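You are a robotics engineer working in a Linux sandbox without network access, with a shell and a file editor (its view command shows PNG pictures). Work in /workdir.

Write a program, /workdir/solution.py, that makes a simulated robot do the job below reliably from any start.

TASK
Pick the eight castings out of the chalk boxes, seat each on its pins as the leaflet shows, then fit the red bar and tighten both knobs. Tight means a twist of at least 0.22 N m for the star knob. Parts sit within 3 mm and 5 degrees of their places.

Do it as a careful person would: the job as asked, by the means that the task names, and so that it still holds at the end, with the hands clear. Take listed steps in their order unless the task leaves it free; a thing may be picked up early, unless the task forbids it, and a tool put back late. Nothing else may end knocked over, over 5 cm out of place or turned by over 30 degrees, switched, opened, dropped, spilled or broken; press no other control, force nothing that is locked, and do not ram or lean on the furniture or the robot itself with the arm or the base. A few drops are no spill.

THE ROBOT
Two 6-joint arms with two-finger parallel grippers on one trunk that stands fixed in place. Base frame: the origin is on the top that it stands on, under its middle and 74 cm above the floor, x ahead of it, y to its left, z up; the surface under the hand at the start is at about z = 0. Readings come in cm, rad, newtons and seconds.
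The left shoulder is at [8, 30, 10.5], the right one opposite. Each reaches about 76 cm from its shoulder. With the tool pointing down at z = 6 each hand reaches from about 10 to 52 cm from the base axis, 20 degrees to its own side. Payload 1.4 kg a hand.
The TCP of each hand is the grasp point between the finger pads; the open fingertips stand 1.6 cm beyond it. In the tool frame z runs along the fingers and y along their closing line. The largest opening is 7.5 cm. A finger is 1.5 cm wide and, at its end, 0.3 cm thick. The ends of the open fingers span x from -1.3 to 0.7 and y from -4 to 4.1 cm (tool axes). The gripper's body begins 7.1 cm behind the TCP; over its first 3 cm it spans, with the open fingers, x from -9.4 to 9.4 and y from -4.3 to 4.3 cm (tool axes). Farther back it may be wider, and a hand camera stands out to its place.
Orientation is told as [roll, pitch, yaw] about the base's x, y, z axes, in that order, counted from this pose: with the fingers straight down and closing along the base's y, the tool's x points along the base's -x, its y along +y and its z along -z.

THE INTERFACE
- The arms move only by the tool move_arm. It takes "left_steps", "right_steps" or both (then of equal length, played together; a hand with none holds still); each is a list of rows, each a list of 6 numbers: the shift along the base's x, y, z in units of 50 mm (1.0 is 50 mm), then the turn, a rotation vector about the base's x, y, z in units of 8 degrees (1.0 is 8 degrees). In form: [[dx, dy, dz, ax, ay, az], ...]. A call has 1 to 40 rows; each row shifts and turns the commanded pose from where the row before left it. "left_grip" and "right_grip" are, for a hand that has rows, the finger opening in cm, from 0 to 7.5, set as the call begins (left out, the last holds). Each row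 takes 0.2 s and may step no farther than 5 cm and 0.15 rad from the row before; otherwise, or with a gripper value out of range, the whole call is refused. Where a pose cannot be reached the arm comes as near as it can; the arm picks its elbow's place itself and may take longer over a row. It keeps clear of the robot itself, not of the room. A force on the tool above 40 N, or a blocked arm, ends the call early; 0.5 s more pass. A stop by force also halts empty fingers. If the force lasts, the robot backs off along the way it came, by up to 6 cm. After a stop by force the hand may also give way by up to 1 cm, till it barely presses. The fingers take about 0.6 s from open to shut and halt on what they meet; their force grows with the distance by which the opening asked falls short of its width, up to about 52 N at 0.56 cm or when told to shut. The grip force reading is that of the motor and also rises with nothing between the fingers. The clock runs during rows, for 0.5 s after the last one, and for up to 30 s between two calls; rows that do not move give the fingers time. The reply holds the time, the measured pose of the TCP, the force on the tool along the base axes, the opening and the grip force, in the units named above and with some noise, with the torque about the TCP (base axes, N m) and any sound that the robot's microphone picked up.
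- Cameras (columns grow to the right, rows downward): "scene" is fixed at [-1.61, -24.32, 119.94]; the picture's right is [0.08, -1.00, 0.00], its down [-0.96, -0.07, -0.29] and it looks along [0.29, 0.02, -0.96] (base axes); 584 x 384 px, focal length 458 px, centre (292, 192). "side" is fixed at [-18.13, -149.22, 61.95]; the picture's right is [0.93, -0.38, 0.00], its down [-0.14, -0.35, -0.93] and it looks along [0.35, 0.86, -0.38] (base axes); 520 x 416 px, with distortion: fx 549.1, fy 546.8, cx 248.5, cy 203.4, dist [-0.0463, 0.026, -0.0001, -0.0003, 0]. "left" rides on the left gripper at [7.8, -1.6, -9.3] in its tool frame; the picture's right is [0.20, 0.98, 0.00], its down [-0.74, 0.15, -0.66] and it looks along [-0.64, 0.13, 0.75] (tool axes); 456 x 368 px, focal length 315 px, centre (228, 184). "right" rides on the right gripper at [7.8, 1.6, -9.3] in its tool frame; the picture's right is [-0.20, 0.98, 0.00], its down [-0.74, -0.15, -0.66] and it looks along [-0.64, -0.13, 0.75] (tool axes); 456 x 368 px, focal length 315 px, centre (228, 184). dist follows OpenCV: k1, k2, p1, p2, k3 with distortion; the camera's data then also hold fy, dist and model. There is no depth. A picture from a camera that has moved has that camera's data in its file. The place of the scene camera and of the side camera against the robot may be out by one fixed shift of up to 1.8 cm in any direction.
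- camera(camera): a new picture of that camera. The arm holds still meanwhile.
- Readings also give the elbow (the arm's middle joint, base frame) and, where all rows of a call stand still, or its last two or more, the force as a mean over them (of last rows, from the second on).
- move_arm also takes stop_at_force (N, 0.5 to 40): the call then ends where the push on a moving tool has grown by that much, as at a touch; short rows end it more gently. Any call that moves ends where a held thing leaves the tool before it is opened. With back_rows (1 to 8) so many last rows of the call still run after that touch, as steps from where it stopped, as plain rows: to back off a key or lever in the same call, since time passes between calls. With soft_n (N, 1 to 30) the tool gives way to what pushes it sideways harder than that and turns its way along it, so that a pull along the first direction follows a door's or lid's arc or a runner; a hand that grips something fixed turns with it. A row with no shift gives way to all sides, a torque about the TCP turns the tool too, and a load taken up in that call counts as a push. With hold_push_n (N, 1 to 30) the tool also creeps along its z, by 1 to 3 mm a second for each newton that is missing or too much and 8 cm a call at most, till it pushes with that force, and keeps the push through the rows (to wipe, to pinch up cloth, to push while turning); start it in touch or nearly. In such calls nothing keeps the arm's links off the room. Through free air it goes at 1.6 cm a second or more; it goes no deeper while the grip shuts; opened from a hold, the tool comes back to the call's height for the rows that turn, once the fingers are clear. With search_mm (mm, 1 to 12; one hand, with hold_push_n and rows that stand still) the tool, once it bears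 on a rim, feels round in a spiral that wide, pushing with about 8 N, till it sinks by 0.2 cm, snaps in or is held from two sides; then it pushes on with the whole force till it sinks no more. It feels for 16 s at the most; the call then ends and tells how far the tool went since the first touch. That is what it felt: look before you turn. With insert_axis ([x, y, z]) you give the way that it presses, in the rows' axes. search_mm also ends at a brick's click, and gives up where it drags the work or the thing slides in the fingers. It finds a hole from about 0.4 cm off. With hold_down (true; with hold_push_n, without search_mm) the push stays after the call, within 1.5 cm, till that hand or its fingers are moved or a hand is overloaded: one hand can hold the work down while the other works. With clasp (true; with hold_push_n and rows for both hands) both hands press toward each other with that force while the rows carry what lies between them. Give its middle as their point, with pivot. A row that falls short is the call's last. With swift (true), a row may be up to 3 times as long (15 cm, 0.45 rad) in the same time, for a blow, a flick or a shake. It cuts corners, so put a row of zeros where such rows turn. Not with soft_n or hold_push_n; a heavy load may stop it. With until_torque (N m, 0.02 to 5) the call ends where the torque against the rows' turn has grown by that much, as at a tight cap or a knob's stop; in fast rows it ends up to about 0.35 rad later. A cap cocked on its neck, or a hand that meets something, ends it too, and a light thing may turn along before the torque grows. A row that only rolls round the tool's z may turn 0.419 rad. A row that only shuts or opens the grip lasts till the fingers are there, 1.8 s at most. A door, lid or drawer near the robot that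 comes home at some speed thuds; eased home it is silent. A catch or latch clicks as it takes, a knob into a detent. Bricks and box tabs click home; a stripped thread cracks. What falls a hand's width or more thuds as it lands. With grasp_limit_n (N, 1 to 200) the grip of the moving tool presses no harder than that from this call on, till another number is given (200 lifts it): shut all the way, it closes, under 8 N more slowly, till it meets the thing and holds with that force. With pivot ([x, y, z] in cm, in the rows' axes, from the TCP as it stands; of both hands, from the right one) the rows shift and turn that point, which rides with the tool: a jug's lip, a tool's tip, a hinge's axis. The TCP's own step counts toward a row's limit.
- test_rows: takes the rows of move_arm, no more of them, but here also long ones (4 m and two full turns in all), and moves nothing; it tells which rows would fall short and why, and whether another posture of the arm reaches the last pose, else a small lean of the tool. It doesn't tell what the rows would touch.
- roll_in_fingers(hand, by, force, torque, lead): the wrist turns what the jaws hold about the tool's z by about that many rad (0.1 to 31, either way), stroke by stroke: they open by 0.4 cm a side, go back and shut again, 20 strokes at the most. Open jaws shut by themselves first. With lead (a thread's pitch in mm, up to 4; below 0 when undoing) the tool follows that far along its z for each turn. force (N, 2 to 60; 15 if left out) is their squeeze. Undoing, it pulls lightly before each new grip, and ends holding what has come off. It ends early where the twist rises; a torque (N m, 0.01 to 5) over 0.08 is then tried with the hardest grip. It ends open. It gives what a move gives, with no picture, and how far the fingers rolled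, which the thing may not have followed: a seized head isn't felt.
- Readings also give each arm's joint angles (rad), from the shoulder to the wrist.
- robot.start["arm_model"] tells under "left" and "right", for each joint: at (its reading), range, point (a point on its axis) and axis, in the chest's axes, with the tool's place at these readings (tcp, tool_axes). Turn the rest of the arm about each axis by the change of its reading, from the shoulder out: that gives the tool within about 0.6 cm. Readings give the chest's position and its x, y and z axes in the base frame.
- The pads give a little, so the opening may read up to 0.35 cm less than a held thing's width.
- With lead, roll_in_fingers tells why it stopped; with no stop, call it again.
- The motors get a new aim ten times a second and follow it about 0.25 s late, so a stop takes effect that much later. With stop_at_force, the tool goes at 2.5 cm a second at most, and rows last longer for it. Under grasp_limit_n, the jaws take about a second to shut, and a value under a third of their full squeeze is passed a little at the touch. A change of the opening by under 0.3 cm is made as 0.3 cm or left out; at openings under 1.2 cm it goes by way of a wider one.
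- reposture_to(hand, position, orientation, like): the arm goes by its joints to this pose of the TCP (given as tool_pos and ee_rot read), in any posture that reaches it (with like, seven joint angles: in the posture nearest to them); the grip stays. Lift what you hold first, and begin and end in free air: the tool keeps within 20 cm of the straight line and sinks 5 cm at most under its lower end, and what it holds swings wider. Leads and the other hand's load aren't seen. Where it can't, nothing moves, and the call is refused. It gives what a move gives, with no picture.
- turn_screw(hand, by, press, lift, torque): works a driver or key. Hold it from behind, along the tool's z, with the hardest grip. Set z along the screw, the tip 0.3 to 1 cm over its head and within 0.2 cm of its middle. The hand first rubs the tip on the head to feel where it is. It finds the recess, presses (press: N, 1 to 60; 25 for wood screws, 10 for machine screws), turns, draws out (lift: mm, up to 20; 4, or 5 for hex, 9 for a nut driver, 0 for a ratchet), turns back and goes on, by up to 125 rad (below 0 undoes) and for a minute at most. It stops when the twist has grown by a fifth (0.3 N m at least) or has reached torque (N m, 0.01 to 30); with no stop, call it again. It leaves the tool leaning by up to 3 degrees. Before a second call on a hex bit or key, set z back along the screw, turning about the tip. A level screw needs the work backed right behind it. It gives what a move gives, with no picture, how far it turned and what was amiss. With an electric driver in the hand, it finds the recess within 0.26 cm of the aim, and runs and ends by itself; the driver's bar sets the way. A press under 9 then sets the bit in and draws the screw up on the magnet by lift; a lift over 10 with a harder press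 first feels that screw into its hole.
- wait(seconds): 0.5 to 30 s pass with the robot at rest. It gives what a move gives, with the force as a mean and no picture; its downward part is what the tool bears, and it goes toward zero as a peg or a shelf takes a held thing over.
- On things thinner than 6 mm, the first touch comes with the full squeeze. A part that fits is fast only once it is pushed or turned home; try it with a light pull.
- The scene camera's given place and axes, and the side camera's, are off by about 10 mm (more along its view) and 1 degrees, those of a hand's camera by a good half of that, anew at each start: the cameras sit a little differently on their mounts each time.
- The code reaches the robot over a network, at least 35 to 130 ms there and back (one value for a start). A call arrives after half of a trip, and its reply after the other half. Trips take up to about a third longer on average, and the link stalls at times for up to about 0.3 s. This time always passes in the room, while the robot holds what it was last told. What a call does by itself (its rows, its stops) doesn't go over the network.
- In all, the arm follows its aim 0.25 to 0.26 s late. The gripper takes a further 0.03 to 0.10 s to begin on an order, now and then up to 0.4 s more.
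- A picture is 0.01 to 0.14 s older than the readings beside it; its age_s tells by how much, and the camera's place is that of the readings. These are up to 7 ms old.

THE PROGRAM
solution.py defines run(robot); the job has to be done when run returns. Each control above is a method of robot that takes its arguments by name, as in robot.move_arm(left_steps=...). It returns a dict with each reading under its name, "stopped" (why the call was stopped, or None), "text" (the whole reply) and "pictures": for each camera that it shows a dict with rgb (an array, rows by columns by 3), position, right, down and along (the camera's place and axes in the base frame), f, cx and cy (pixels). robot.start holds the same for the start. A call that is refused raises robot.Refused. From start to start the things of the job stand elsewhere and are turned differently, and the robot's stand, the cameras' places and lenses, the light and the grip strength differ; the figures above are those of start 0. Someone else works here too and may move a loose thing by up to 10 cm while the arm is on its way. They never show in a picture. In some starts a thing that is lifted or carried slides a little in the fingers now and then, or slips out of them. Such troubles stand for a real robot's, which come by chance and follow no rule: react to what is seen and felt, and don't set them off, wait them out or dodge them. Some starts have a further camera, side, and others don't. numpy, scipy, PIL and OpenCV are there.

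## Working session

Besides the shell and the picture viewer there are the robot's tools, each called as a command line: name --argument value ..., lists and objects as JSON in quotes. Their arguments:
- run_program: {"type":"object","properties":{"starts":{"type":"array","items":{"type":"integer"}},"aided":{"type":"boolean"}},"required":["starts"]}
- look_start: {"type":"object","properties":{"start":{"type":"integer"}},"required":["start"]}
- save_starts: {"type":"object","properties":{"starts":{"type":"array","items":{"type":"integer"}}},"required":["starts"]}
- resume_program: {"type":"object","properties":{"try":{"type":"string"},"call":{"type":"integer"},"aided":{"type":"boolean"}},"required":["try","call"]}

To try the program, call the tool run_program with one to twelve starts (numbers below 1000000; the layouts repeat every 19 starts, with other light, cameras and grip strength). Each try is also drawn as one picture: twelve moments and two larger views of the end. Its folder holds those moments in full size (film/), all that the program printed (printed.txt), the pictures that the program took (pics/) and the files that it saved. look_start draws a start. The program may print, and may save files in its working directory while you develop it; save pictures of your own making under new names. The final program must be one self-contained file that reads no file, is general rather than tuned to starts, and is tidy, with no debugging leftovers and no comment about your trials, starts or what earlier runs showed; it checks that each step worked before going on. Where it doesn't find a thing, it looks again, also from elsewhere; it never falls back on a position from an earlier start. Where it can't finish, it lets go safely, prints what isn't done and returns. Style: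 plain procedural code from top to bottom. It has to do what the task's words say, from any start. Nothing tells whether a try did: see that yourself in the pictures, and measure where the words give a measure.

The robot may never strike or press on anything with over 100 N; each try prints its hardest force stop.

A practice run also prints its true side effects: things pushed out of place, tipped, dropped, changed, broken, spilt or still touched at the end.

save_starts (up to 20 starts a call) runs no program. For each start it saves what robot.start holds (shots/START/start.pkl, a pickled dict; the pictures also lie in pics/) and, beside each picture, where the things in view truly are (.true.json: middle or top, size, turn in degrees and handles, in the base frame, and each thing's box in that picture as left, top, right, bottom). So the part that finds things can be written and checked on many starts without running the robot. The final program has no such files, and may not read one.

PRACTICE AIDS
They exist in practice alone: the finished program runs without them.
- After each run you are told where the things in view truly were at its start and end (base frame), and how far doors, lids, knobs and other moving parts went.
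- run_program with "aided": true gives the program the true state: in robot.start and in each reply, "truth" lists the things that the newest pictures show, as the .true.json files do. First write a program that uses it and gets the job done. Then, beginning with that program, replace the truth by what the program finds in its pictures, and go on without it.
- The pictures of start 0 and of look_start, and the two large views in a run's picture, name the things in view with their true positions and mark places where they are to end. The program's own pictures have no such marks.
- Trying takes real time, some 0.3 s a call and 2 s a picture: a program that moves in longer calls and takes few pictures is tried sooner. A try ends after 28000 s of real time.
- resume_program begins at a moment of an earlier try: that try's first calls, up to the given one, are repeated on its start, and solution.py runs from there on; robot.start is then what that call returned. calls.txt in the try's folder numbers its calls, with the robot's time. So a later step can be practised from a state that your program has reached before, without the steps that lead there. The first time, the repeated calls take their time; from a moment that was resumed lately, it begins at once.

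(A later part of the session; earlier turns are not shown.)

```bash
cd /workdir && cat src/30_models.py src/40_find.py
```

```text
# ---------------------------------------------------------------- models of the things

def casting_shape(name):
    """Bosses, webs and nest of a casting, about the middle of its underside."""
    shape, hand, row, y = NESTS[name]
    bosses = np.array(SHAPES[shape]["bosses"], float) * [1, hand, 1, 1]
    middle = bosses[:, :2].mean(0)
    bosses[:, :2] -= middle
    grips = [(x - middle[0], hand * y - middle[1], hand * angle * DEG + half, width, cost)
             for x, y, angles, width, cost in GRIPS[shape] for angle in angles for half in (0, np.pi)]
    return dict(SHAPES[shape], name=name, bosses=bosses, grips=grips,
                nest=flat(row * ROW_X, y, np.pi * (row < 0), PAD_TOP) @ shift(*middle))


def prism(circles, foot, top, step=0.2):
    """The convex solid round these circles (x, y, radius): outline points, their normals, and its two heights."""
    circles, ring = np.array(circles, float), spokes(72)[np.arange(73) % 72]
    outer = circles[(ring @ circles[:, :2].T + circles[:, 2]).argmax(1)]
    line = outer[:, :2] + outer[:, 2:] * ring
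    length = np.r_[0, np.cumsum(norm(np.diff(line, axis=0), axis=1))]
    stops = np.linspace(0, length[-1], int(length[-1] / step), endpoint=False)
    columns = np.stack([np.interp(stops, length, column) for column in np.c_[line, ring].T], 1)
    return columns[:, :2], columns[:, 2:], foot, top


def solid(prisms):
    """A thing made of these prisms, with points all over it and its outermost points."""
    points = []
    for xy, normals, foot, top in prisms:
        inner = grid_of(*[(half, MAP_CELL / 2) for half in np.ptp(xy, axis=0) / 2]) + (xy.max(0) + xy.min(0)) / 2
        inner = inner[(inner @ normals.T <= (xy * normals).sum(1)).all(1)]
        points += [at_height(inner, foot), at_height(inner, top)]
        points += [at_height(xy, z) for z in np.linspace(foot, top, int((top - foot) / 0.2) + 2)]
    points = np.concatenate(points)
    ways = grid_of(*[(1, 0.25)] * 3)
    corners = [np.concatenate([at_height(xy[(spokes(24) @ xy.T).argmax(1)], z) for z in heights])
               for xy, _, *heights in prisms]
    return dict(prisms=prisms, relief=points, corners=np.array(corners), spread=points.var(0),
                hull=points[np.unique((ways @ points.T).argmax(1))])


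def casting_model(name):
    model = casting_shape(name)
    bosses, ring = model["bosses"], spokes(RING_POINTS)
    rims = [level_edges(np.r_[b[:2] + ring * (b[3] + RIM_IN), b[:2] + ring * (b[2] - RIM_OUT)],
                        CASTING_HEIGHT - RIM_Z, np.r_[ring, -ring]) for b in bosses]
    prisms = [prism([b[:3]], 0.0, CASTING_HEIGHT) for b in bosses]
    for i, j, half_i, half_j in model["webs"]:
        prisms += [prism([(*bosses[i, :2], half_i), (*bosses[j, :2], half_j)], 0.0, WEB_HEIGHT),
                   prism([(*bosses[i, :2], WEB_RIB[0]), (*bosses[j, :2], WEB_RIB[0])], WEB_HEIGHT, WEB_RIB[1])]
    return dict(model, kind="casting", channel="shade", rims=np.concatenate(rims), weight=0.15, turns=1,
                marks=at_height(bosses[model["pinned"], :2], 0.0), entry=PIN_TOP - PAD_TOP,
                lines=[(x, y, 0.7, yaw, width) for x, y, yaw, width, _ in model["grips"]],
                **solid(prisms), **grip_table(model["grips"], 0.35))


def bar_model():
    corners = grid_of((1, 2), (1, 2))
    prisms = [prism(at_height(corners * np.subtract(BAR_HALF, 0.6), 0.6), 0.0, BAR_THICK),
              prism(at_height(corners * np.subtract(RIB_HALF, 0.1), 0.1), BAR_THICK, RIB_TOP, 0.3)]
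    grips = [(0.0, 0.0, yaw, 2 * RIB_HALF[1], 0.0) for yaw in (0, np.pi)]
    return dict(name="red bar", kind="bar", channel="red", polarity=-1, weight=1.0, turns=2, nest=flat(0, 0, np.pi / 2, POST_TOP),
                marks=np.array([(-STUD_Y, 0, 0), (STUD_Y, 0, 0)]), entry=STUD_TOP - POST_TOP,
                lines=[(0, 0, z, yaw, 2 * half[1]) for z, half in ((1.8, RIB_HALF), (0.4, BAR_HALF)) for yaw in (0, np.pi)],
                **solid(prisms), **grip_table(grips, BAR_THICK + 0.4))


def knob_model(name, way):
    star = [(0, 0, STAR_CORE)] + [(*LOBE_OUT * lobe, LOBE_RADIUS) for lobe in spokes(6)]
    prisms = [prism([circle], STAR_FOOT + 0.05, KNOB_HEIGHT - 0.05, 0.14) for circle in star]
    prisms.append(prism([(0, 0, KNOB_HUB)], 0.1, STAR_FOOT))
    width = 2 * (LOBE_OUT * np.sin(60 * DEG) + LOBE_RADIUS)
    grips = [(0.0, 0.0, k * 15 * DEG, *((3.8, ROUGH_GRIP) if k % 4 else (width, 0.0))) for k in range(24)]
    return dict(name=name, kind="knob", channel="shade", polarity=1, weight=0.0, turns=24, marks=np.zeros((1, 3)),
                nest=flat(0, way * STUD_Y, 0, POST_TOP + BAR_THICK), entry=STUD_TOP - POST_TOP - BAR_THICK,
                lines=[(0, 0, z, yaw, across) for _, _, yaw, _, _ in grips for z, across in ((2.1, 3.65), (0.7, 2 * KNOB_HUB))],
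                **solid(prisms), **grip_table(grips, 1.0))


def grip_table(grips, floor):
    """Each grip at each lean, as the tool's pose on the thing, with the fingertips at height floor."""
    table = []
    for x, y, yaw, width, cost in grips:
        for lean in LEANS:
            pose = flat(x, y, yaw) @ turn(y=-lean) @ DOWN @ shift(0.25 * np.sin(3 * lean), 0, -0.85)
            lowest = apply(pose, [(-0.55, 0, TIP), (0.6, 0, TIP)])[:, 2].min()
            table.append((shift(z=floor - lowest) @ pose, width, lean, cost >= ROUGH_GRIP,
                          cost + ((lean - 6 * DEG) / 0.35) ** 2))
    columns = dict(zip(("grips", "widths", "leans", "rough", "costs"), map(np.array, zip(*table))))
    return dict(columns, setbacks={side: np.zeros(len(table)) for side in SIDES})


def cover(pic, model, T):
    """1 where a thing at this pose would show in the picture."""
    mask = np.zeros(pic["shade"].shape, np.uint8)
    corners = apply(inv(pic["pose"]) @ T, model["corners"])
    pixels = (corners[..., :2] / np.maximum(corners[..., 2:], 0.1) * pic["f"] + [pic["cx"], pic["cy"]]) * 8 - 4
    for outline, ahead in zip(pixels.astype(np.int32), corners[..., 2] > 1.5):
        if ahead.any():
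            cv2.fillConvexPoly(mask, cv2.convexHull(outline[ahead]), 1, shift=3)
    return mask


def silhouette(model, pic, T):
    """The edge model of the outline that a thing at this pose shows to the camera, as if darker than all behind it."""
    eye, edges = apply(inv(T), pic["pose"][:3, 3]), []
    for xy, normals, foot, top in model["prisms"]:
        facing = ((eye[:2] - xy) * normals).sum(1) > 0
        for z, shown in ((top, eye[2] > top), (foot, eye[2] < foot)):
            rim = level_edges(xy, z, normals)
            rim[:, 2, 2] += 0.02 if z == top else -0.02
            edges.append(rim[facing != shown])
        heights = np.arange(foot + 0.1, top, 0.2)
        for k in np.flatnonzero(facing != np.roll(facing, 1)):
            points = at_height(np.tile(xy[k], (len(heights), 1)), heights)
            edges.append(edge_points(points, np.array([0, 0, 1.0]), at_height(normals[k], 0.0)))
    edges = np.concatenate(edges)
    uv, normal = edge_pixels(pic, T, edges)
    covered = sample(cover(pic, model, T).astype(np.float32), (uv + 2.5 * normal)[None])[0]
    return edges[(covered < 0.3) | ~in_sight(pic, uv)]


def edges_of(model, pic, T):
    """A casting's bright rims; of the bar or a knob, the outline that it shows to this camera."""
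    if "rims" in model:
        return model["rims"]
    edges = silhouette(model, pic, T)
    edges[:, 2] = edges[:, 0] + model["polarity"] * (edges[:, 2] - edges[:, 0])
    return edges


def outline_distance(model, xy):
    """How far points lie outside a casting's outline, seen from above."""
    bosses = model["bosses"]
    distance = (norm(xy[:, None] - bosses[:, :2], axis=2) - bosses[:, 2]).min(1)
    for i, j, half_i, half_j in model["webs"]:
        start, span = bosses[i, :2], bosses[j, :2] - bosses[i, :2]
        t = np.clip((xy - start) @ span / (span @ span), 0, 1)
        distance = np.minimum(distance, norm(xy - start - t[:, None] * span, axis=1) - half_i - t * (half_j - half_i))
    return distance


def jig_map():
    """The distance to the nearest yellow outline, on a grid of JIG_CELL over the plate."""
    xy = grid_of((PLATE_HALF[0] + 2, JIG_CELL), (PLATE_HALF[1] + 2, JIG_CELL))
    distance = np.min([outline_distance(model, apply(inv(model["nest"]), at_height(xy, 0.0))[:, :2])
                       for model in map(casting_shape, NESTS)], 0) - OUTLINE_GAP
    return distance.reshape(len(np.unique(xy[:, 0])), -1)


def jig_model():
    """The pads, pins, posts and studs of the jig, and in its relief also the plate's top."""
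    prisms = []
    for model in map(casting_shape, NESTS):
        bores = np.c_[apply(model["nest"], at_height(model["bosses"][:, :2], 0.0))[:, :2], model["bosses"][:, 3]]
        prisms += [prism([bore + [0, 0, PAD_OUT]], 0.0, PAD_TOP) for bore in bores]
        prisms += [prism([bore], PAD_TOP, top)
                   for bore, top in zip(bores[model["pinned"]], (INNER_PIN_TOP, PIN_TOP, PIN_TOP))]
    for y in (-STUD_Y, STUD_Y):
        prisms += [prism([(0, y, 1.0)], 0.0, POST_TOP), prism([(0, y, 0.4)], POST_TOP, STUD_TOP)]
    model = solid(prisms)
    plate = at_height(grid_of((PLATE_HALF[0], MAP_CELL / 2), (PLATE_HALF[1], MAP_CELL / 2)), 0.0)
    return dict(model, relief=np.r_[model["relief"], plate])


def finger_edges(gap):
    edges = []
    for way in (-1, 1):
        corners = (FINGER_OUTLINE + [0, gap / 2, 0]) * [1, way, 1]
        outward = [(0, way, 0), (0, way, 0), (0, 0, 1), (-0.5, -way, 0.5), (-1, -way, 0)]
        for start, end, out, count in zip(corners, corners[1:], outward, (10, 10, 3, 4, 14)):
            points = start + (np.arange(count)[:, None] + 0.5) / count * (end - start)
            edges.append(edge_points(points, (end - start) / norm(end - start), np.array(out, float)))
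    return np.concatenate(edges)


def finger_mask(pic, tool, gap):
    """1 where the hand hides the view of its own camera."""
    mask = np.zeros(pic["shade"].shape, np.uint8)
    for way in (-1, 1):
        corners = [project(pic, tool, [(x, way * (gap / 2 + y), z) for x, y in
                                       ((back, inner), (front, inner), (front, outer))])
                   for z, back, front, inner, outer in FINGER_SECTIONS]
        for pair in zip(corners, corners[1:]):
            cv2.fillConvexPoly(mask, cv2.convexHull(np.concatenate(pair).astype(np.int32)), 1)
    mask[-45:] = 1
    return cv2.dilate(mask, np.ones((7, 7), np.uint8)).astype(np.float32)

# ---------------------------------------------------------------- finding things in a picture

def yellow_lines(pic):
    """The pixels along the middle of thin yellow lines."""
    rgb = np.log(pic["colour"] + 30)
    yellow = cv2.GaussianBlur((rgb[..., 0] + rgb[..., 1]) / 2 - rgb[..., 2], (0, 0), 1.3)
    gy, gx = np.gradient(yellow)
    gxy, gxx = np.gradient(gx)
    gyy = np.gradient(gy, axis=0)
    curve = (gxx + gyy) / 2 - np.hypot((gxx - gyy) / 2, gxy)
    angle = 0.5 * np.arctan2(2 * gxy, gxx - gyy) + np.pi / 2
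    nx, ny = np.cos(angle), np.sin(angle)
    step = -(gx * nx + gy * ny) / np.minimum(curve, -1e-6)
    around = cv2.blur(pic["shade"], (9, 9))
    line = (curve < -0.014) & (abs(step) < 0.6) & (pic["shade"] > around) & (pic["red"] < 0.25) & (pic["hidden"] == 0)
    rows, columns = np.nonzero(line)
    return np.c_[columns + 0.5 + (step * nx)[line], rows + 0.5 + (step * ny)[line]]


def off_outline(outlines, xy):
    cells = (xy + np.add(PLATE_HALF, 2)) / JIG_CELL
    return map_coordinates(outlines, np.moveaxis(cells, -1, 0), order=1, mode="nearest")


def fit_jig(pic, outlines, prior, spread, search):
    """The jig's pose that lays its outlines on the picture's yellow lines, and how many points agree."""
    pixels = yellow_lines(pic)
    xy, depth = on_plane(pic, inv(prior) @ pic["pose"], pixels, 0.0)
    near = (abs(xy) < np.add(PLATE_HALF, search)).all(1)
    pixels, xy, scale = pixels[near], xy[near], pic["f"] / depth[near]
    if len(pixels) < 60:
        return dict(count=0, match=0.0)
    shifts = grid_of((search, 0.2), (search, 0.2))
    score = np.exp(-(off_outline(outlines, xy[::1 + len(xy) // 400] - shifts[:, None]) / 0.25) ** 2).mean(1)

    def errors(v):
        camera = inv(prior @ twist(v * spread)) @ pic["pose"]
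        return off_outline(outlines, on_plane(pic, camera, pixels, 0.0)[0]) * scale

    v = np.r_[0, 0, 0, shifts[score.argmax()], 0] / spread
    for soft in (6, 3, 1.5, 0.7):
        v, covariance = solve(errors, v, 3, soft)
    agree = abs(errors(v)) < 0.8
    return dict(pose=prior @ twist(v * spread), covariance=covariance * np.outer(spread, spread),
                count=agree.sum(), match=agree.mean())


def top_view(pic, channel, corner, size, cell, z):
    """A channel resampled on the plane at height z, rows along x and columns along y."""
    x, y = (corner[i] + cell * np.arange(int(size[i] / cell)) for i in (0, 1))
    points = at_height(np.stack(np.meshgrid(x, y, indexing="ij"), -1), z)
    pixels = project(pic, np.eye(4), points)
    return sample(pic[channel], pixels), in_sight(pic, pixels)


def peaks(image, floor, apart, most):
    """The highest local maxima, as (row, column)."""
    top = (image >= cv2.dilate(image, np.ones((apart, apart), np.uint8))) & (image > floor)
    return np.argwhere(top)[np.argsort(-image[top])[:most]]


def ring_response(view, visible, radius, bore, cell):
    """How much each place of a top view looks like a bright boss with a dark bore."""
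    reach = int((radius + 0.45) / cell)
    r = np.hypot(*np.mgrid[-reach:reach + 1, -reach:reach + 1]) * cell
    zones = [r < bore, (r > bore + 0.08) & (r < radius - 0.05), (r > radius + 0.08) & (r < radius + 0.45)]
    hole, face, rim = (cv2.filter2D(view, -1, (zone / zone.sum()).astype(np.float32)) for zone in zones)
    quarters = []
    for way in spokes(4):
        zone = zones[1] & (np.tensordot(way, np.mgrid[-reach:reach + 1, -reach:reach + 1], 1) * cell > 0.6 * r)
        quarters.append(cv2.filter2D(view, -1, (zone / zone.sum()).astype(np.float32)))
    return np.where(visible, np.minimum(np.min(quarters, 0) - hole, 2 * (face - rim) + 0.1), 0).astype(np.float32)


def casting_template(model, blur):
    """Points on and around a casting, with the shade expected there."""
    xy = grid_of((7.0, 0.2), (5.0, 0.2))
    outside = outline_distance(model, xy)
    r = norm(xy[:, None] - model["bosses"][:, :2], axis=2)

    def smooth(values, width):
        return cv2.GaussianBlur(values.reshape(71, -1).astype(np.float32), (0, 0), width / 0.2).ravel()

    def within(radii):
        return np.clip((radii - r).max(1) / 0.2 + 0.5, 0, 1)

    value = np.where(outside < -0.1, 0.15, -0.6 * smooth(outside < 0, 0.8))
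    value += within(model["bosses"][:, 2] - 0.05) * (0.5 - value)
    value += within(model["bosses"][:, 3]) * (-0.7 - value)
    z = np.select([within(model["bosses"][:, 2] + 0.3) > 0, outside < 0], [CASTING_HEIGHT, WEB_HEIGHT], 0.7)
    return at_height(xy, z)[outside < 0.6], smooth(value, blur)[outside < 0.6]


def likeness(pic, template, poses):
    """The correlation of the picture with a template at each pose, less for what is out of sight."""
    points, value = template
    pixels = project(pic, np.eye(4), apply_each(poses, points))
    weight = in_sight(pic, pixels).astype(np.float32)
    count = weight.sum(1, keepdims=True) + 1e-6
    seen = sample(pic["shade"], pixels)
    seen = (seen - (seen * weight).sum(1, keepdims=True) / count) * weight
    value = (value - (value * weight).sum(1, keepdims=True) / count) * weight
    spread = ((seen ** 2).sum(1) + 0.05 ** 2 * count[:, 0]) * ((value ** 2).sum(1) + 1e-6)
    return (seen * value).sum(1) / np.sqrt(spread) * np.sqrt(weight.mean(1))


def spot_castings(pic, models, corner, size, cell):
    """Likely places of these castings on the table within an area: (likeness, name, pose), best first."""
    view, visible = top_view(pic, "shade", corner, size, cell, CASTING_HEIGHT)
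    rings = {(r, bore): ring_response(view, visible, r, bore, cell)
             for r, bore in {tuple(b[2:]) for model in models for b in model["bosses"]}}
    loose = {key: cv2.dilate(image, np.ones((3, 3), np.uint8)) for key, image in rings.items()}
    angles = np.arange(180) * 2 * DEG
    turns = np.array([turn(z=angle)[:2, :2] for angle in angles])
    blur = max(0.08, 0.6 * pic["pose"][2, 3] / pic["f"])
    found = []
    for model in models:
        bosses, template, tried = model["bosses"], casting_template(model, blur), []
        for anchor in bosses[:2]:
            spots = corner + cell * peaks(rings[tuple(anchor[2:])], 0.03, int(1.2 / cell) | 1, 60)
            places = spots[:, None, None] + np.einsum("aij,bj->abi", turns, bosses[:, :2] - anchor[:2])
            for spot, place in zip(spots, places):
                cells = (place - corner)[..., ::-1] / cell + 0.5
                fit = np.mean([np.tanh(sample(loose[tuple(b[2:])], cells[None, :, i])[0] / 0.2)
                               for i, b in enumerate(bosses)], 0)
                tried += [(fit[a], flat(*spot, angles[a]) @ shift(*-anchor[:2]))
                          for a, _ in peaks(fit[:, None], 0.1, 9, 3)]
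        poses = np.array([T for _, T in sorted(tried, key=lambda entry: -entry[0])[:60]]).reshape(-1, 4, 4)
        if not len(poses):
            continue
        for T in poses[np.argsort(-likeness(pic, template, poses))[:6]]:
            for step in (0.2, 0.1, 0.1):
                options = T @ np.array([flat(x * step, y * step, a * step / 4) for x, y, a in grid_of(*[(1, 1)] * 3)])
                scores = likeness(pic, template, options)
                T = options[scores.argmax()]
            found.append((scores.max(), model["name"], T))
    return sorted(found, key=lambda entry: -entry[0])


def spot_rectangle(pic, channel, half, z):
    """The place on the table of a rectangle that stands out in this channel: (likeness, pose)."""
    view, visible = top_view(pic, channel, *TABLE, 0.5, z)
    view = np.where(visible, np.clip((view - np.median(view[visible])) / 0.3, 0, 1), 0.3).astype(np.float32)
    reach = np.ceil(np.hypot(*half) + 3)
    xy = grid_of((reach, 0.5), (reach, 0.5))
    best = (0.0, np.eye(4))
    for angle in np.arange(-90, 90, 2) * DEG:
        outside = (abs(xy @ turn(z=angle)[:2, :2]) - half).max(1).reshape(int(4 * reach + 1), -1)
        inner, rim = outside < 0, (outside > 0.5) & (outside < 3)
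        response = cv2.filter2D(view, -1, (inner / inner.sum() - rim / rim.sum()).astype(np.float32))
        if response.max() > best[0]:
            cell = np.unravel_index(response.argmax(), response.shape)
            best = (response.max(), flat(*(TABLE[0] + 0.5 * np.array(cell)), angle))
    return best


def spot_knobs(pic, corner, size, cell):
    """Likely places of knobs within an area, as discs darker and less green than the table: (likeness, pose)."""
    pic = dict(pic, knob=pic["shade"] - 3 * pic["mauve"])
    view, visible = top_view(pic, "knob", corner, size, cell, KNOB_HEIGHT - 0.5)
    if not visible.any():
        return []
    view -= np.median(view[visible])
    reach, found = int(3.6 / cell), []
    offsets = np.mgrid[-reach:reach + 1, -reach:reach + 1] * cell
    r = np.hypot(*offsets)
    inner, outer = [], []
    for way in spokes(6):
        sector = np.tensordot(way, offsets, 1) >= 0.8 * r
        for means, zone in ((inner, sector & (r < 1.5)), (outer, sector & (r > 2.6) & (r < 3.6))):
            means.append(cv2.filter2D(view, -1, (zone / zone.sum()).astype(np.float32)))
    around = np.median(outer, 0)
    contrast = np.minimum(around - np.max(inner, 0), 0.4) - (np.sort(abs(outer - around), 0)[3] + abs(around)) / 2
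    visible[[0, 1, 2, -3, -2, -1]] = visible[:, [0, 1, 2, -3, -2, -1]] = False
    contrast = np.where(visible, cv2.blur(contrast, (3, 3)), 0).astype(np.float32)
    for spot in map(tuple, peaks(contrast, 0.1, int(4 / cell) | 1, 16)):
        dark = view < 0.4 * around[spot] + 0.6 * np.mean(inner, 0)[spot]
        labels = cv2.connectedComponents(dark.astype(np.uint8))[1]
        if (labels == labels[spot]).sum() * cell ** 2 < 25:
            found.append((3 * contrast[spot], flat(*(corner + cell * np.array(spot)), 0.0)))
    return found


def spot_leaflet(pic, jig):
    """The ends of the foot of the leaflet's stand: the near edge of the white area beyond the jig."""
    corner, cell = jig[:2, 3] + [8, -50], 0.25
    view, visible = top_view(pic, "shade", corner, (36, 100), cell, 0.0)
    table = np.median(top_view(pic, "shade", corner - [25, 0], (25, 100), 1.0, 0.0)[0])
    white = cv2.morphologyEx((visible & (view > table + 0.25)).astype(np.uint8), cv2.MORPH_CLOSE, np.ones((5, 5)))
    count, labels, stats, _ = cv2.connectedComponentsWithStats(white)
    if count < 2 or stats[1:, cv2.CC_STAT_AREA].max() * cell ** 2 < 100:
        return None
    area = labels == 1 + stats[1:, cv2.CC_STAT_AREA].argmax()
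    columns = np.flatnonzero(area.any(0))
    front = corner + cell * np.c_[area.argmax(0)[columns], columns]
    lines = [(slope, x) for slope in np.arange(-0.5, 0.5, 0.01) for x in front[::8] @ [1, -slope]]
    on_line = max((abs(front @ [1, -slope] - x) < 0.5 for slope, x in lines), key=np.sum)
    return front[on_line][[0, -1]]
```

```bash
cd /workdir && cat src/50_arm.py src/60_see.py
```

```text
# ---------------------------------------------------------------- the arms

def read_pose(reply, side):
    T = shift(*reply[side + "_tool_pos"])
    T[:3, :3] = Rotation.from_euler("xyz", reply[side + "_ee_rot"]).as_matrix()
    return T @ DOWN


def new_arm(start, side):
    tool = read_pose(start, side)
    mount = inv(tool) @ prepared(start["pictures"][side])["given"]
    return dict(side=side, q=inverse(side, tool), command=inverse(side, tool), bias=np.zeros(6), trail=TRAIL.copy(),
                gap=start[side + "_finger_gap"], given_mount=mount, mount=mount, in_step=True, thing=None, held=None)


def joint_errors(errors, q):
    """How far the joints truly lie from their readings: offsets, and sag as the arm stretches."""
    forearm = np.sin(q[..., 1] + q[..., 2])
    total = errors[:6] + np.zeros_like(q)
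    total[..., 1] += errors[6] * (np.sin(q[..., 1]) + forearm - 1.3)
    total[..., 2] += errors[7] * (forearm - 0.9)
    return total


def pose_at(belief, side, q):
    errors = belief[ARM_AT[side]]
    return forward(side, q + joint_errors(errors, q)) @ turn(*errors[8:])


def tool_of(job, arm):
    return pose_at(job["belief"], arm["side"], arm["q"])


def joints_for(job, side, T):
    """The joint readings at which the tool truly has this pose."""
    errors = job["belief"][ARM_AT[side]]
    q = inverse(side, T @ turn(*-errors[8:]))
    return q - joint_errors(errors, q - errors[:6])


def body_gap(side, q):
    """How far the hand and the forearm stay from the robot's own body at a stack of joint readings."""
    tool = forward(side, q)
    out = np.stack([np.cos(q[..., 0]), np.sin(q[..., 0])], -1)
    wrist = (tool @ [-TCP_OUT, 0, -HAND, 1])[..., :2] - BASE[side]
    nearest = BASE[side] + out * np.clip(-out @ BASE[side], 0, norm(wrist, axis=-1))[..., None]
    balls, gaps = apply_each(tool, GUARDS[:, :3]), []
    for x, y, *half, rounding in BODY:
        beyond = abs(balls - [x, y, 0]) - half
        gaps.append(norm(np.maximum(beyond, 0), axis=-1) + np.minimum(beyond.max(-1), 0) - rounding - GUARDS[:, 3])
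    return np.minimum(np.min(gaps, (0, -1)), norm(nearest, axis=-1) - POST_ROOM)


def leeway(job, side, poses):
    """How far the joints stay from their limits at these poses, in rad; nearness to the body counts alike."""
    q, (low, high) = joints_for(job, side, poses), JOINT_RANGE[side]
    bend = q[..., 2] + job["belief"][ARM_AT[side]][2] - low[2]
    room = np.minimum((np.minimum(q - low, high - q) - TRAIL).min(-1), bend)
    near = (room > -0.1) & (poses[..., 0, 3] < 26)
    room[near] = np.minimum(room[near], 0.05 * (body_gap(side, q[near]) - 0.5))
    return room


def thing_of(job, arm):
    return tool_of(job, arm) @ arm["held"]


def send(job, arm, rows, **options):
    """One call of move_arm. False if it ended early, which leaves the arm's command about where the arm is.

    A thing that has slipped out of the fingers is taken to lie below them.
    """
    reply = job["robot"].move_arm(**{arm["side"] + "_steps": rows}, **options)
    for side, each in job["arms"].items():
        each["q"] = inverse(side, read_pose(reply, side))
        each["gap"], each["twist"] = reply[side + "_finger_gap"], reply[side + "_torque"][2]
    if arm["thing"] and arm["gap"] < 0.5:
        job["fallen"].add(arm["thing"]["name"])
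        job["places"][arm["thing"]["name"]], arm["thing"] = levelled(thing_of(job, arm), 0.0), None
    if reply["stopped"] or "out of reach" in reply["text"]:
        arm["command"], arm["in_step"] = arm["q"].copy(), False
        return False
    return True


def get_in_step(job, arm):
    """Gives the arm its command outright, as rows only add to a command that an early end left unknown."""
    pose = forward(arm["side"], arm["command"]) @ DOWN
    try:
        job["robot"].reposture_to(hand=arm["side"], position=pose[:3, 3].tolist(),
                                  orientation=Rotation.from_matrix(pose[:3, :3]).as_euler("xyz").tolist())
    except job["robot"].Refused:
        return
    arm["in_step"] = send(job, arm, [[0.0] * 6])


def rows_for(arm, commands):
    """The rows of move_arm that lead through these joint commands."""
    rows = []
    for q in np.clip(commands, *JOINT_RANGE[arm["side"]]):
        before, after = forward(arm["side"], arm["command"]), forward(arm["side"], q)
        row = np.r_[(after - before)[:3, 3] / 5, untwist(after @ inv(before))[:3] / (8 * DEG)]
        parts = int(max(norm(row[:3]), norm(row[3:])) / 0.98) + 1
        rows += [(row / parts).tolist()] * parts
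        arm["command"] = q
    return rows


def sag(arm, path):
    """How far the joints give under the held thing's weight, along a path of joint readings."""
    if not arm["thing"]:
        return 0.0
    heights = forward(arm["side"], path[:, None] + 1e-3 * np.eye(7, 6))[..., 2, :] @ arm["held"][:, 3]
    return arm["thing"]["weight"] * GIVE * (heights[:, :6] - heights[:, 6:]) / 1e-3


def drive(job, arm, path, rest=2, touching=False, **options):
    """Follows a path of joint readings, each joint led by as much as it trails. False if it was stopped."""
    path = np.vstack([arm["q"], path])
    ways, way, last = np.zeros_like(path), np.zeros(6), path[0]
    for k, q in enumerate(path):
        moves = abs(q - last) * LEVER > 0.04
        ways[k] = way = np.where(moves, np.sign(q - last), way)
        last = np.where(moves, q, last)
    ways = np.where(ways == 0, ways[(ways != 0).argmax(0), np.arange(6)], ways)
    lead = ways * arm["trail"]
    lead[:, 1] *= 0.3 + 0.6 * (np.sin(path[:, 1]) + np.sin(path[:, 1] + path[:, 2]))
    commands = np.where(ways == 0, arm["command"], path + arm["bias"] + lead + sag(arm, path))
    if "until_torque" in options:
        # The stop goes by the axis of the first row's turn, so that row only rolls.
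        commands = np.vstack([arm["command"] + [0, 0, 0, 0, 0, 0.01 * ways[0, 5]], commands])
    rows = rows_for(arm, commands) + [[0.0] * 6] * rest
    if not all(send(job, arm, rows[k:k + 40], **options) for k in range(0, len(rows), 40)):
        return False
    if not touching:
        miss = np.clip(path[-1] - arm["q"], -TRAIL, TRAIL) * abs(way) * (0.5 if len(path) < 8 else 0.2)
        arm["bias"] = np.clip(0.9 * arm["bias"] + miss, -1.3 * TRAIL, 1.3 * TRAIL)
        arm["trail"] = np.clip(arm["trail"] + 0.3 * miss * way, 0.6 * TRAIL, 1.5 * TRAIL)
    return True


def slide(job, arm, goal, pace=1.0, **options):
    """Moves the tool along a straight line, by about pace cm a row."""
    start = tool_of(job, arm)
    way = untwist(inv(start) @ goal)
    count = int(max(norm(way[3:]), 25 * norm(way[:3])) / pace) + 1
    poses = np.array([start @ twist(way * k / count) for k in range(1, count + 1)])
    return drive(job, arm, joints_for(job, arm["side"], poses), **options)


def miss_of(job, arm, goal, points):
    """How far the worst of these points of the tool lies from where the goal puts it."""
    return norm(apply(tool_of(job, arm), points) - apply(goal, points), axis=1).max()


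def settle(job, arm, goal, points, tolerance, tries=4):
    for _ in range(tries):
        if miss_of(job, arm, goal, points) < tolerance or not slide(job, arm, goal):
            break


def set_fingers(job, arm, opening):
    send(job, arm, [[0.0] * 6], **{arm["side"] + "_grip": float(opening)})


def open_hand(job, arm):
    if arm["gap"] < OPEN - 0.5:
        set_fingers(job, arm, OPEN)


def joint_path(start, goal, lift, pace):
    """Joint readings from start to goal, drawn toward the tucked posture on the way by this share."""
    t = np.linspace(0, 1, 101)[:, None]
    swing = np.clip((t - 0.2 * lift) / (1 - 0.4 * lift), 0, 1)
    path = start + swing * (goal - start)
    path[:, 1:5] += lift * np.clip(np.minimum(t, 1 - t) / 0.25, 0, 1) * (TUCKED - path)[:, 1:5]
    length = np.r_[0, np.cumsum(norm(np.diff(path, axis=0) * np.maximum(LEVER, 37), axis=1) + 1e-6)]
    count = int(length[-1] / pace) + 3
    share = np.arange(1, count + 1) / count
    ease = min(0.5, 2.5 / count)
    share = np.cumsum(np.minimum(np.minimum(share, 1 - share + 0.5 / count) / ease, 1))
    return np.stack([np.interp(share / share[-1] * length[-1], length, joint) for joint in path.T], 1)


def swing_to(job, arm, q):
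    """Goes through free air to these joint readings, no higher than it has to."""
    best, points = None, hand_points(arm["gap"])
    if arm["thing"]:
        points = np.r_[points, apply(arm["held"], arm["thing"]["relief"][::41])]
    for lift in (0, 0.1, 0.2, 0.35, 0.5, 0.75, 1.0):
        path = np.vstack([arm["q"], joint_path(arm["q"], q, lift, 1.5)])
        poses = pose_at(job["belief"], arm["side"], path)
        room = clearance(job["wide map"], poses, points)
        room = np.minimum(room, body_gap(arm["side"], path) - 1.0)
        steps = np.arange(len(room))
        wanted = np.minimum(1.2, np.minimum(room[0] + 0.1 * steps, room[-1] + 0.1 * steps[::-1]) - 0.3)
        if best is None or (room - wanted).min() > best[0]:
            best = ((room - wanted).min(), lift)
        if best[0] >= 0:
            break
    arrived = drive(job, arm, joint_path(arm["q"], q, best[1], 3.5 if arm["thing"] else 5.0))
    if arrived and not arm["in_step"]:
        get_in_step(job, arm)
    return arrived


def park(job, arm, posture):
    q = posture * [np.sign(BASE[arm["side"]][1]), 1, 1, 1, 1, 1]
    if abs(arm["q"] - q)[:4].max() > 0.15:
        swing_to(job, arm, np.r_[q[:5], np.clip(arm["q"][5], -1, 1)])


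def travel(job, arm, goal):
    """Takes the tool to a pose in free air, once the other arm is out of its way."""
    for other in job["arms"].values():
        if other is not arm and other["q"][0] * np.sign(BASE[other["side"]][1]) < ASIDE[0] - 0.2:
            park(job, other, ASIDE)
    return swing_to(job, arm, joints_for(job, arm["side"], goal))


# ---------------------------------------------------------------- room to move

def hand_points(gap):
    """Points on the fingers, the gripper's body and its camera, in tool axes."""
    fingers = [(x, way * (gap / 2 + y), z) for way in (-1, 1)
               for level in np.linspace(FINGER_SECTIONS[:-1], FINGER_SECTIONS[1:], 4).reshape(-1, 5)
               for z, back, front, inner, outer in [level]
               for x in np.linspace(back, front, 4) for y in (inner, outer)]
    body = grid_of((5.0, 2.5), (4.3, 4.3), (7.0, 3.5)) + [-TCP_OUT, 0, -14.1]
    camera = grid_of((1.6, 1.6), (3.2, 1.6), (1.5, 3.0)) + [7.8, 0, -9.3]
    return np.r_[fingers, body, camera]


def map_cells(xy):
    return np.clip(np.rint((xy - MAP[0]) / MAP_CELL).astype(int), 0, np.array(MAP[1]) - 1)


def clearance(heights, poses, points):
    """For each pose, the least height of these points of the tool over what stands below them."""
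    world = apply_each(poses, points)
    cells = map_cells(world[..., :2])
    return (world[..., 2] - heights[cells[..., 0], cells[..., 1]]).min(1)


def raise_map(heights, points):
    cells = map_cells(points[:, :2])
    np.maximum.at(heights, (cells[:, 0], cells[:, 1]), points[:, 2])


def disc(x, y, radius, z):
    xy = grid_of(*[(radius, MAP_CELL / 2)] * 2)
    return at_height(xy[norm(xy, axis=1) <= radius] + [x, y], z)


def leaflet_face(ends, beyond):
    """Points on the sloping front of the leaflet's stand, given the ends of its foot, and this far beyond its sides."""
    start, end = ends
    xy = grid_of((5.0, MAP_CELL / 2), (norm(end - start) / 2 + beyond, MAP_CELL / 2)) + [5, 0]
    stand = flat(*(start + end) / 2, np.arctan2(start[0] - end[0], end[1] - start[1]))
    return apply(stand, at_height(xy, 1.5 + xy[:, 0] * LEAFLET_SLOPE))


def draw_maps(job, without=None, standing=None):
    """Height maps of all that stands on the table, grown by a small margin and by a wide one."""
    heights = np.zeros(MAP[1], np.float32)
    for x, y, radius, z in FIXTURES:
        raise_map(heights, disc(x, y, radius, z))
    heights[map_cells(np.array([WALL_X, 0]))[0]:] = 100
    if job["jig seen"]:
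        raise_map(heights, apply(jig_of(job["belief"]), job["jig"]["relief"]))
    for name, T in job["places"].items():
        if name != without:
            raise_map(heights, apply(T, job["models"][name]["relief"]))
    if standing is not None:
        hand = apply(tool_of(job, standing), grid_of((10.0, 0.5), (5.0, 0.5), (10.0, 2.0)) - [0, 0, 10])
        raise_map(heights, at_height(hand[:, :2], 100.0))
    for key, cells, beyond in (("close map", 3, -1.0), ("wide map", 13, 1.0)):
        if job["leaflet"] is not None:
            raise_map(heights, leaflet_face(job["leaflet"], beyond))
        job[key] = cv2.dilate(heights, cv2.getStructuringElement(cv2.MORPH_ELLIPSE, (cells, cells)))

# ---------------------------------------------------------------- looking and learning

def jig_of(belief):
    return flat(*belief[JIG_AT])


def loose_of(belief):
    return flat(*belief[LOOSE_AT])


def aim_camera(job, pic):
    """Gives a hand camera's picture the pose that the belief puts it at."""
    arm = job["arms"][pic["side"]]
    pic["tool"] = pose_at(job["belief"], arm["side"], pic["q"])
    pic["pose"] = pic["tool"] @ arm["mount"]
    return pic


def look(job, arm):
    side = arm["side"]
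    pic = prepared(job["robot"].camera(camera=side)["pictures"][side])
    arm["q"] = inverse(side, pic["given"] @ inv(arm["given_mount"]))
    pic = aim_camera(job, dict(pic, side=side, q=arm["q"], gap=arm["gap"]))
    pic["hidden"] = finger_mask(pic, pic["tool"], arm["gap"])
    return pic


def learn(job, pic, place, fit):
    """Updates the belief from one sighting of a thing whose pose is place(belief).

    Returns the thing's pose as the arm should take it from where it is now.
    """
    side, mount = pic["side"], job["arms"][pic["side"]]["mount"]
    seen = inv(pic["pose"]) @ fit["pose"]

    def miss(belief):
        return untwist(inv(pose_at(belief, side, pic["q"]) @ mount @ seen) @ place(belief))

    blur = 4 * fit["covariance"]
    noise = blur + np.diag(VIEW_NOISE ** 2)
    belief, doubt = job["belief"], job["doubt"]
    for _ in range(2):
        r, jacobian = linearised(miss, belief)
        r = r + jacobian @ (job["belief"] - belief)
        scatter = jacobian @ doubt @ jacobian.T + noise
        surprise = max(1.0, r @ inv(scatter) @ r / 20)
        gain = doubt @ jacobian.T @ inv(scatter + (surprise ** 2 - 1) * noise)
        belief = job["belief"] - gain @ r
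    job["belief"], job["doubt"] = belief, doubt - gain @ jacobian @ doubt
    return aim_camera(job, pic)["pose"] @ seen @ twist(blur @ inv(noise) @ miss(belief))


def see_jig(job, pic):
    """The jig's pose as this picture shows it, or as believed where too little of it shows."""
    jig = jig_of(job["belief"])
    fit = fit_jig(pic, job["outlines"], jig, np.array([0.02] * 3 + [0.6] * 3), 0.8)
    if fit["count"] >= 150 and fit["match"] >= 0.45:
        jig = learn(job, pic, jig_of, fit)
    return jig


def hide(pic, T, points):
    """Leaves what a thing with these outermost points covers out of later fits."""
    corners = np.clip(project(pic, T, points), -2000, 2000).astype(np.int32)
    cv2.fillConvexPoly(pic["hidden"], cv2.convexHull(corners), 1.0)


def view_poses(target, yaws, leans, distances):
    """Tool poses whose camera has the target in the free part of its picture, with their costs."""
    options = [(yaw, lean, distance) for yaw in yaws for lean in leans for distance in distances]
    poses = [shift(*target) @ turn(z=yaw) @ turn(y=-lean) @ DOWN @ shift(*-(CAMERA_AT + distance * VIEW_RAY))
             for yaw, lean, distance in options]
    return np.array(poses), np.array([distance + 20 * abs(lean) for _, lean, distance in options])


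def view_from(job, side, target, yaw, distances, yaw_cost):
    """The best free pose from which this hand sees the target, turned about as wished: (cost, pose)."""
    yaws = yaw + np.arange(-12, 12) * 15 * DEG
    poses, costs = view_poses(target, yaws, np.arange(-10, 31, 10) * DEG, distances)
    costs = costs + yaw_cost * np.repeat(abs(yaws - yaw), len(poses) // len(yaws))
    free = (leeway(job, side, poses) > 0.02) & (clearance(job["wide map"], poses, hand_points(OPEN)) > 2.0)
    costs = np.where(free & (poses[:, 2, 3] > 6.0), costs, np.inf)
    return costs.min(), poses[costs.argmin()]


def fit_mount(arm, pics):
    """Finds where the camera sits on the hand, from the open fingers in its pictures."""
    fits = []
    for pic in pics:
        pic, edges = dict(pic, pose=arm["given_mount"], hidden=0 * pic["hidden"]), finger_edges(pic["gap"])
        rough = best_shift(pic, "shade", edges, np.eye(4), grid_of(*[(1.6, 0.16)] * 3), 2.5)[0]
        fits.append(fit_edges(pic, "shade", edges, np.eye(4), np.array([0.01] * 3 + [0.6] * 3), rough))
    fits = sorted(fits, key=lambda fit: -fit["match"])[:(len(fits) + 1) // 2]
    arm["mount"] = inv(twist(np.median([untwist(fit["pose"]) for fit in fits], 0))) @ arm["given_mount"]


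def calibrate(job, arm, views):
    """Looks at the jig from several sides, to learn where it is and how the arm errs."""
    side, pics = arm["side"], []
    jig = jig_of(job["belief"])
    toward = np.arctan2(jig[1, 3] - BASE[side][1], jig[0, 3] - BASE[side][0])
    open_hand(job, arm)
    for x, y, yaw in ((0, 0, 0), (-4, 8, -70), (4, -8, 70), (4, 8, 0), (-4, -8, 0))[:views]:
        cost, pose = view_from(job, side, apply(jig, (x, y, 0)), toward + yaw * DEG, (26, 30, 36), 20.0)
        if np.isfinite(cost) and travel(job, arm, pose):
            pics.append(look(job, arm))
    if not pics:
        return False
    fit_mount(arm, pics)
    for pic in pics:
        pic["hidden"] = finger_mask(aim_camera(job, pic), pic["tool"], pic["gap"])
    wide = np.array([0.06] * 3 + [3.0, 3.0, 1.5])
    trials = [(fit_jig(pic, job["outlines"], jig @ shift(z=z) @ turn(z=half), wide, 7.0), half, pic)
              for pic in pics for half in (0.0, np.pi) for z in (-1.0, 1.0)]
    fit, half, first = max(trials, key=lambda trial: trial[0]["count"] * trial[0]["match"])
    if fit["count"] < 200 or fit["match"] < 0.45:
        return False
    job["belief"][JIG_AT][2] += half
    learn(job, first, jig_of, fit)
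    for pic in pics:
        fit = fit_jig(aim_camera(job, pic), job["outlines"], jig_of(job["belief"]), wide / 2, 3.0)
        if pic is not first and fit["count"] >= 200 and fit["match"] >= 0.45:
            learn(job, pic, jig_of, fit)
    return True


def scene_picture(job):
    """A picture of the scene camera, with the robot masked out."""
    pic = prepared(job["robot"].camera(camera="scene")["pictures"]["scene"])
    pic["pose"] = job["scene fix"] @ pic["given"]
    limbs = [((0, 0, 0), (0, 0, 4), 6.0)]
    for side, arm in job["arms"].items():
        foot, tool = np.array([*BASE[side], 0.0]), tool_of(job, arm)
        elbow = apply(shift(*foot) @ turn(z=arm["q"][0]) @ shift(SHOULDER_OUT, 0, SHOULDER_Z) @ turn(y=arm["q"][1]),
                      (0, 0, UPPER_ARM))
        wrist, body = apply(tool, [(-TCP_OUT, 0, -HAND - WRIST), (0, 0, -7)])
        limbs += [(foot, foot + [0, 0, SHOULDER_Z], 6.5), (foot + [0, 0, SHOULDER_Z], elbow, 5.5),
                  (elbow, wrist, 7.0), (wrist, body, 9.5)]
    for start, end, radius in limbs:
        points = np.linspace(start, end, 30)
        for pixel, depth in zip(project(pic, np.eye(4), points), apply(inv(pic["pose"]), points)[:, 2]):
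            cv2.circle(pic["hidden"], tuple(np.clip(pixel, -5000, 5000).astype(int).tolist()),
                       int(radius * pic["f"] / max(depth, 20)), 1.0, -1)
    return pic


def note_bare_table(job, pic):
    """Notes which cells of the map show nothing but the table, or chalk on it."""
    view, visible = top_view(pic, "shade", MAP[0], np.multiply(MAP[1], MAP_CELL), MAP_CELL, 0.5)
    even = cv2.morphologyEx(view, cv2.MORPH_OPEN, np.ones((5, 5), np.uint8))
    level = np.clip((even - np.median(even[visible])) * 100 + 128, 0, 255).astype(np.uint8)
    odd = abs(level.astype(int) - cv2.medianBlur(level, 61)) > 16
    odd |= top_view(pic, "red", MAP[0], np.multiply(MAP[1], MAP_CELL), MAP_CELL, 0.5)[0] > 0.3
    job["bare"][visible] = cv2.dilate(odd.astype(np.uint8), np.ones((9, 9), np.uint8))[visible] == 0
```

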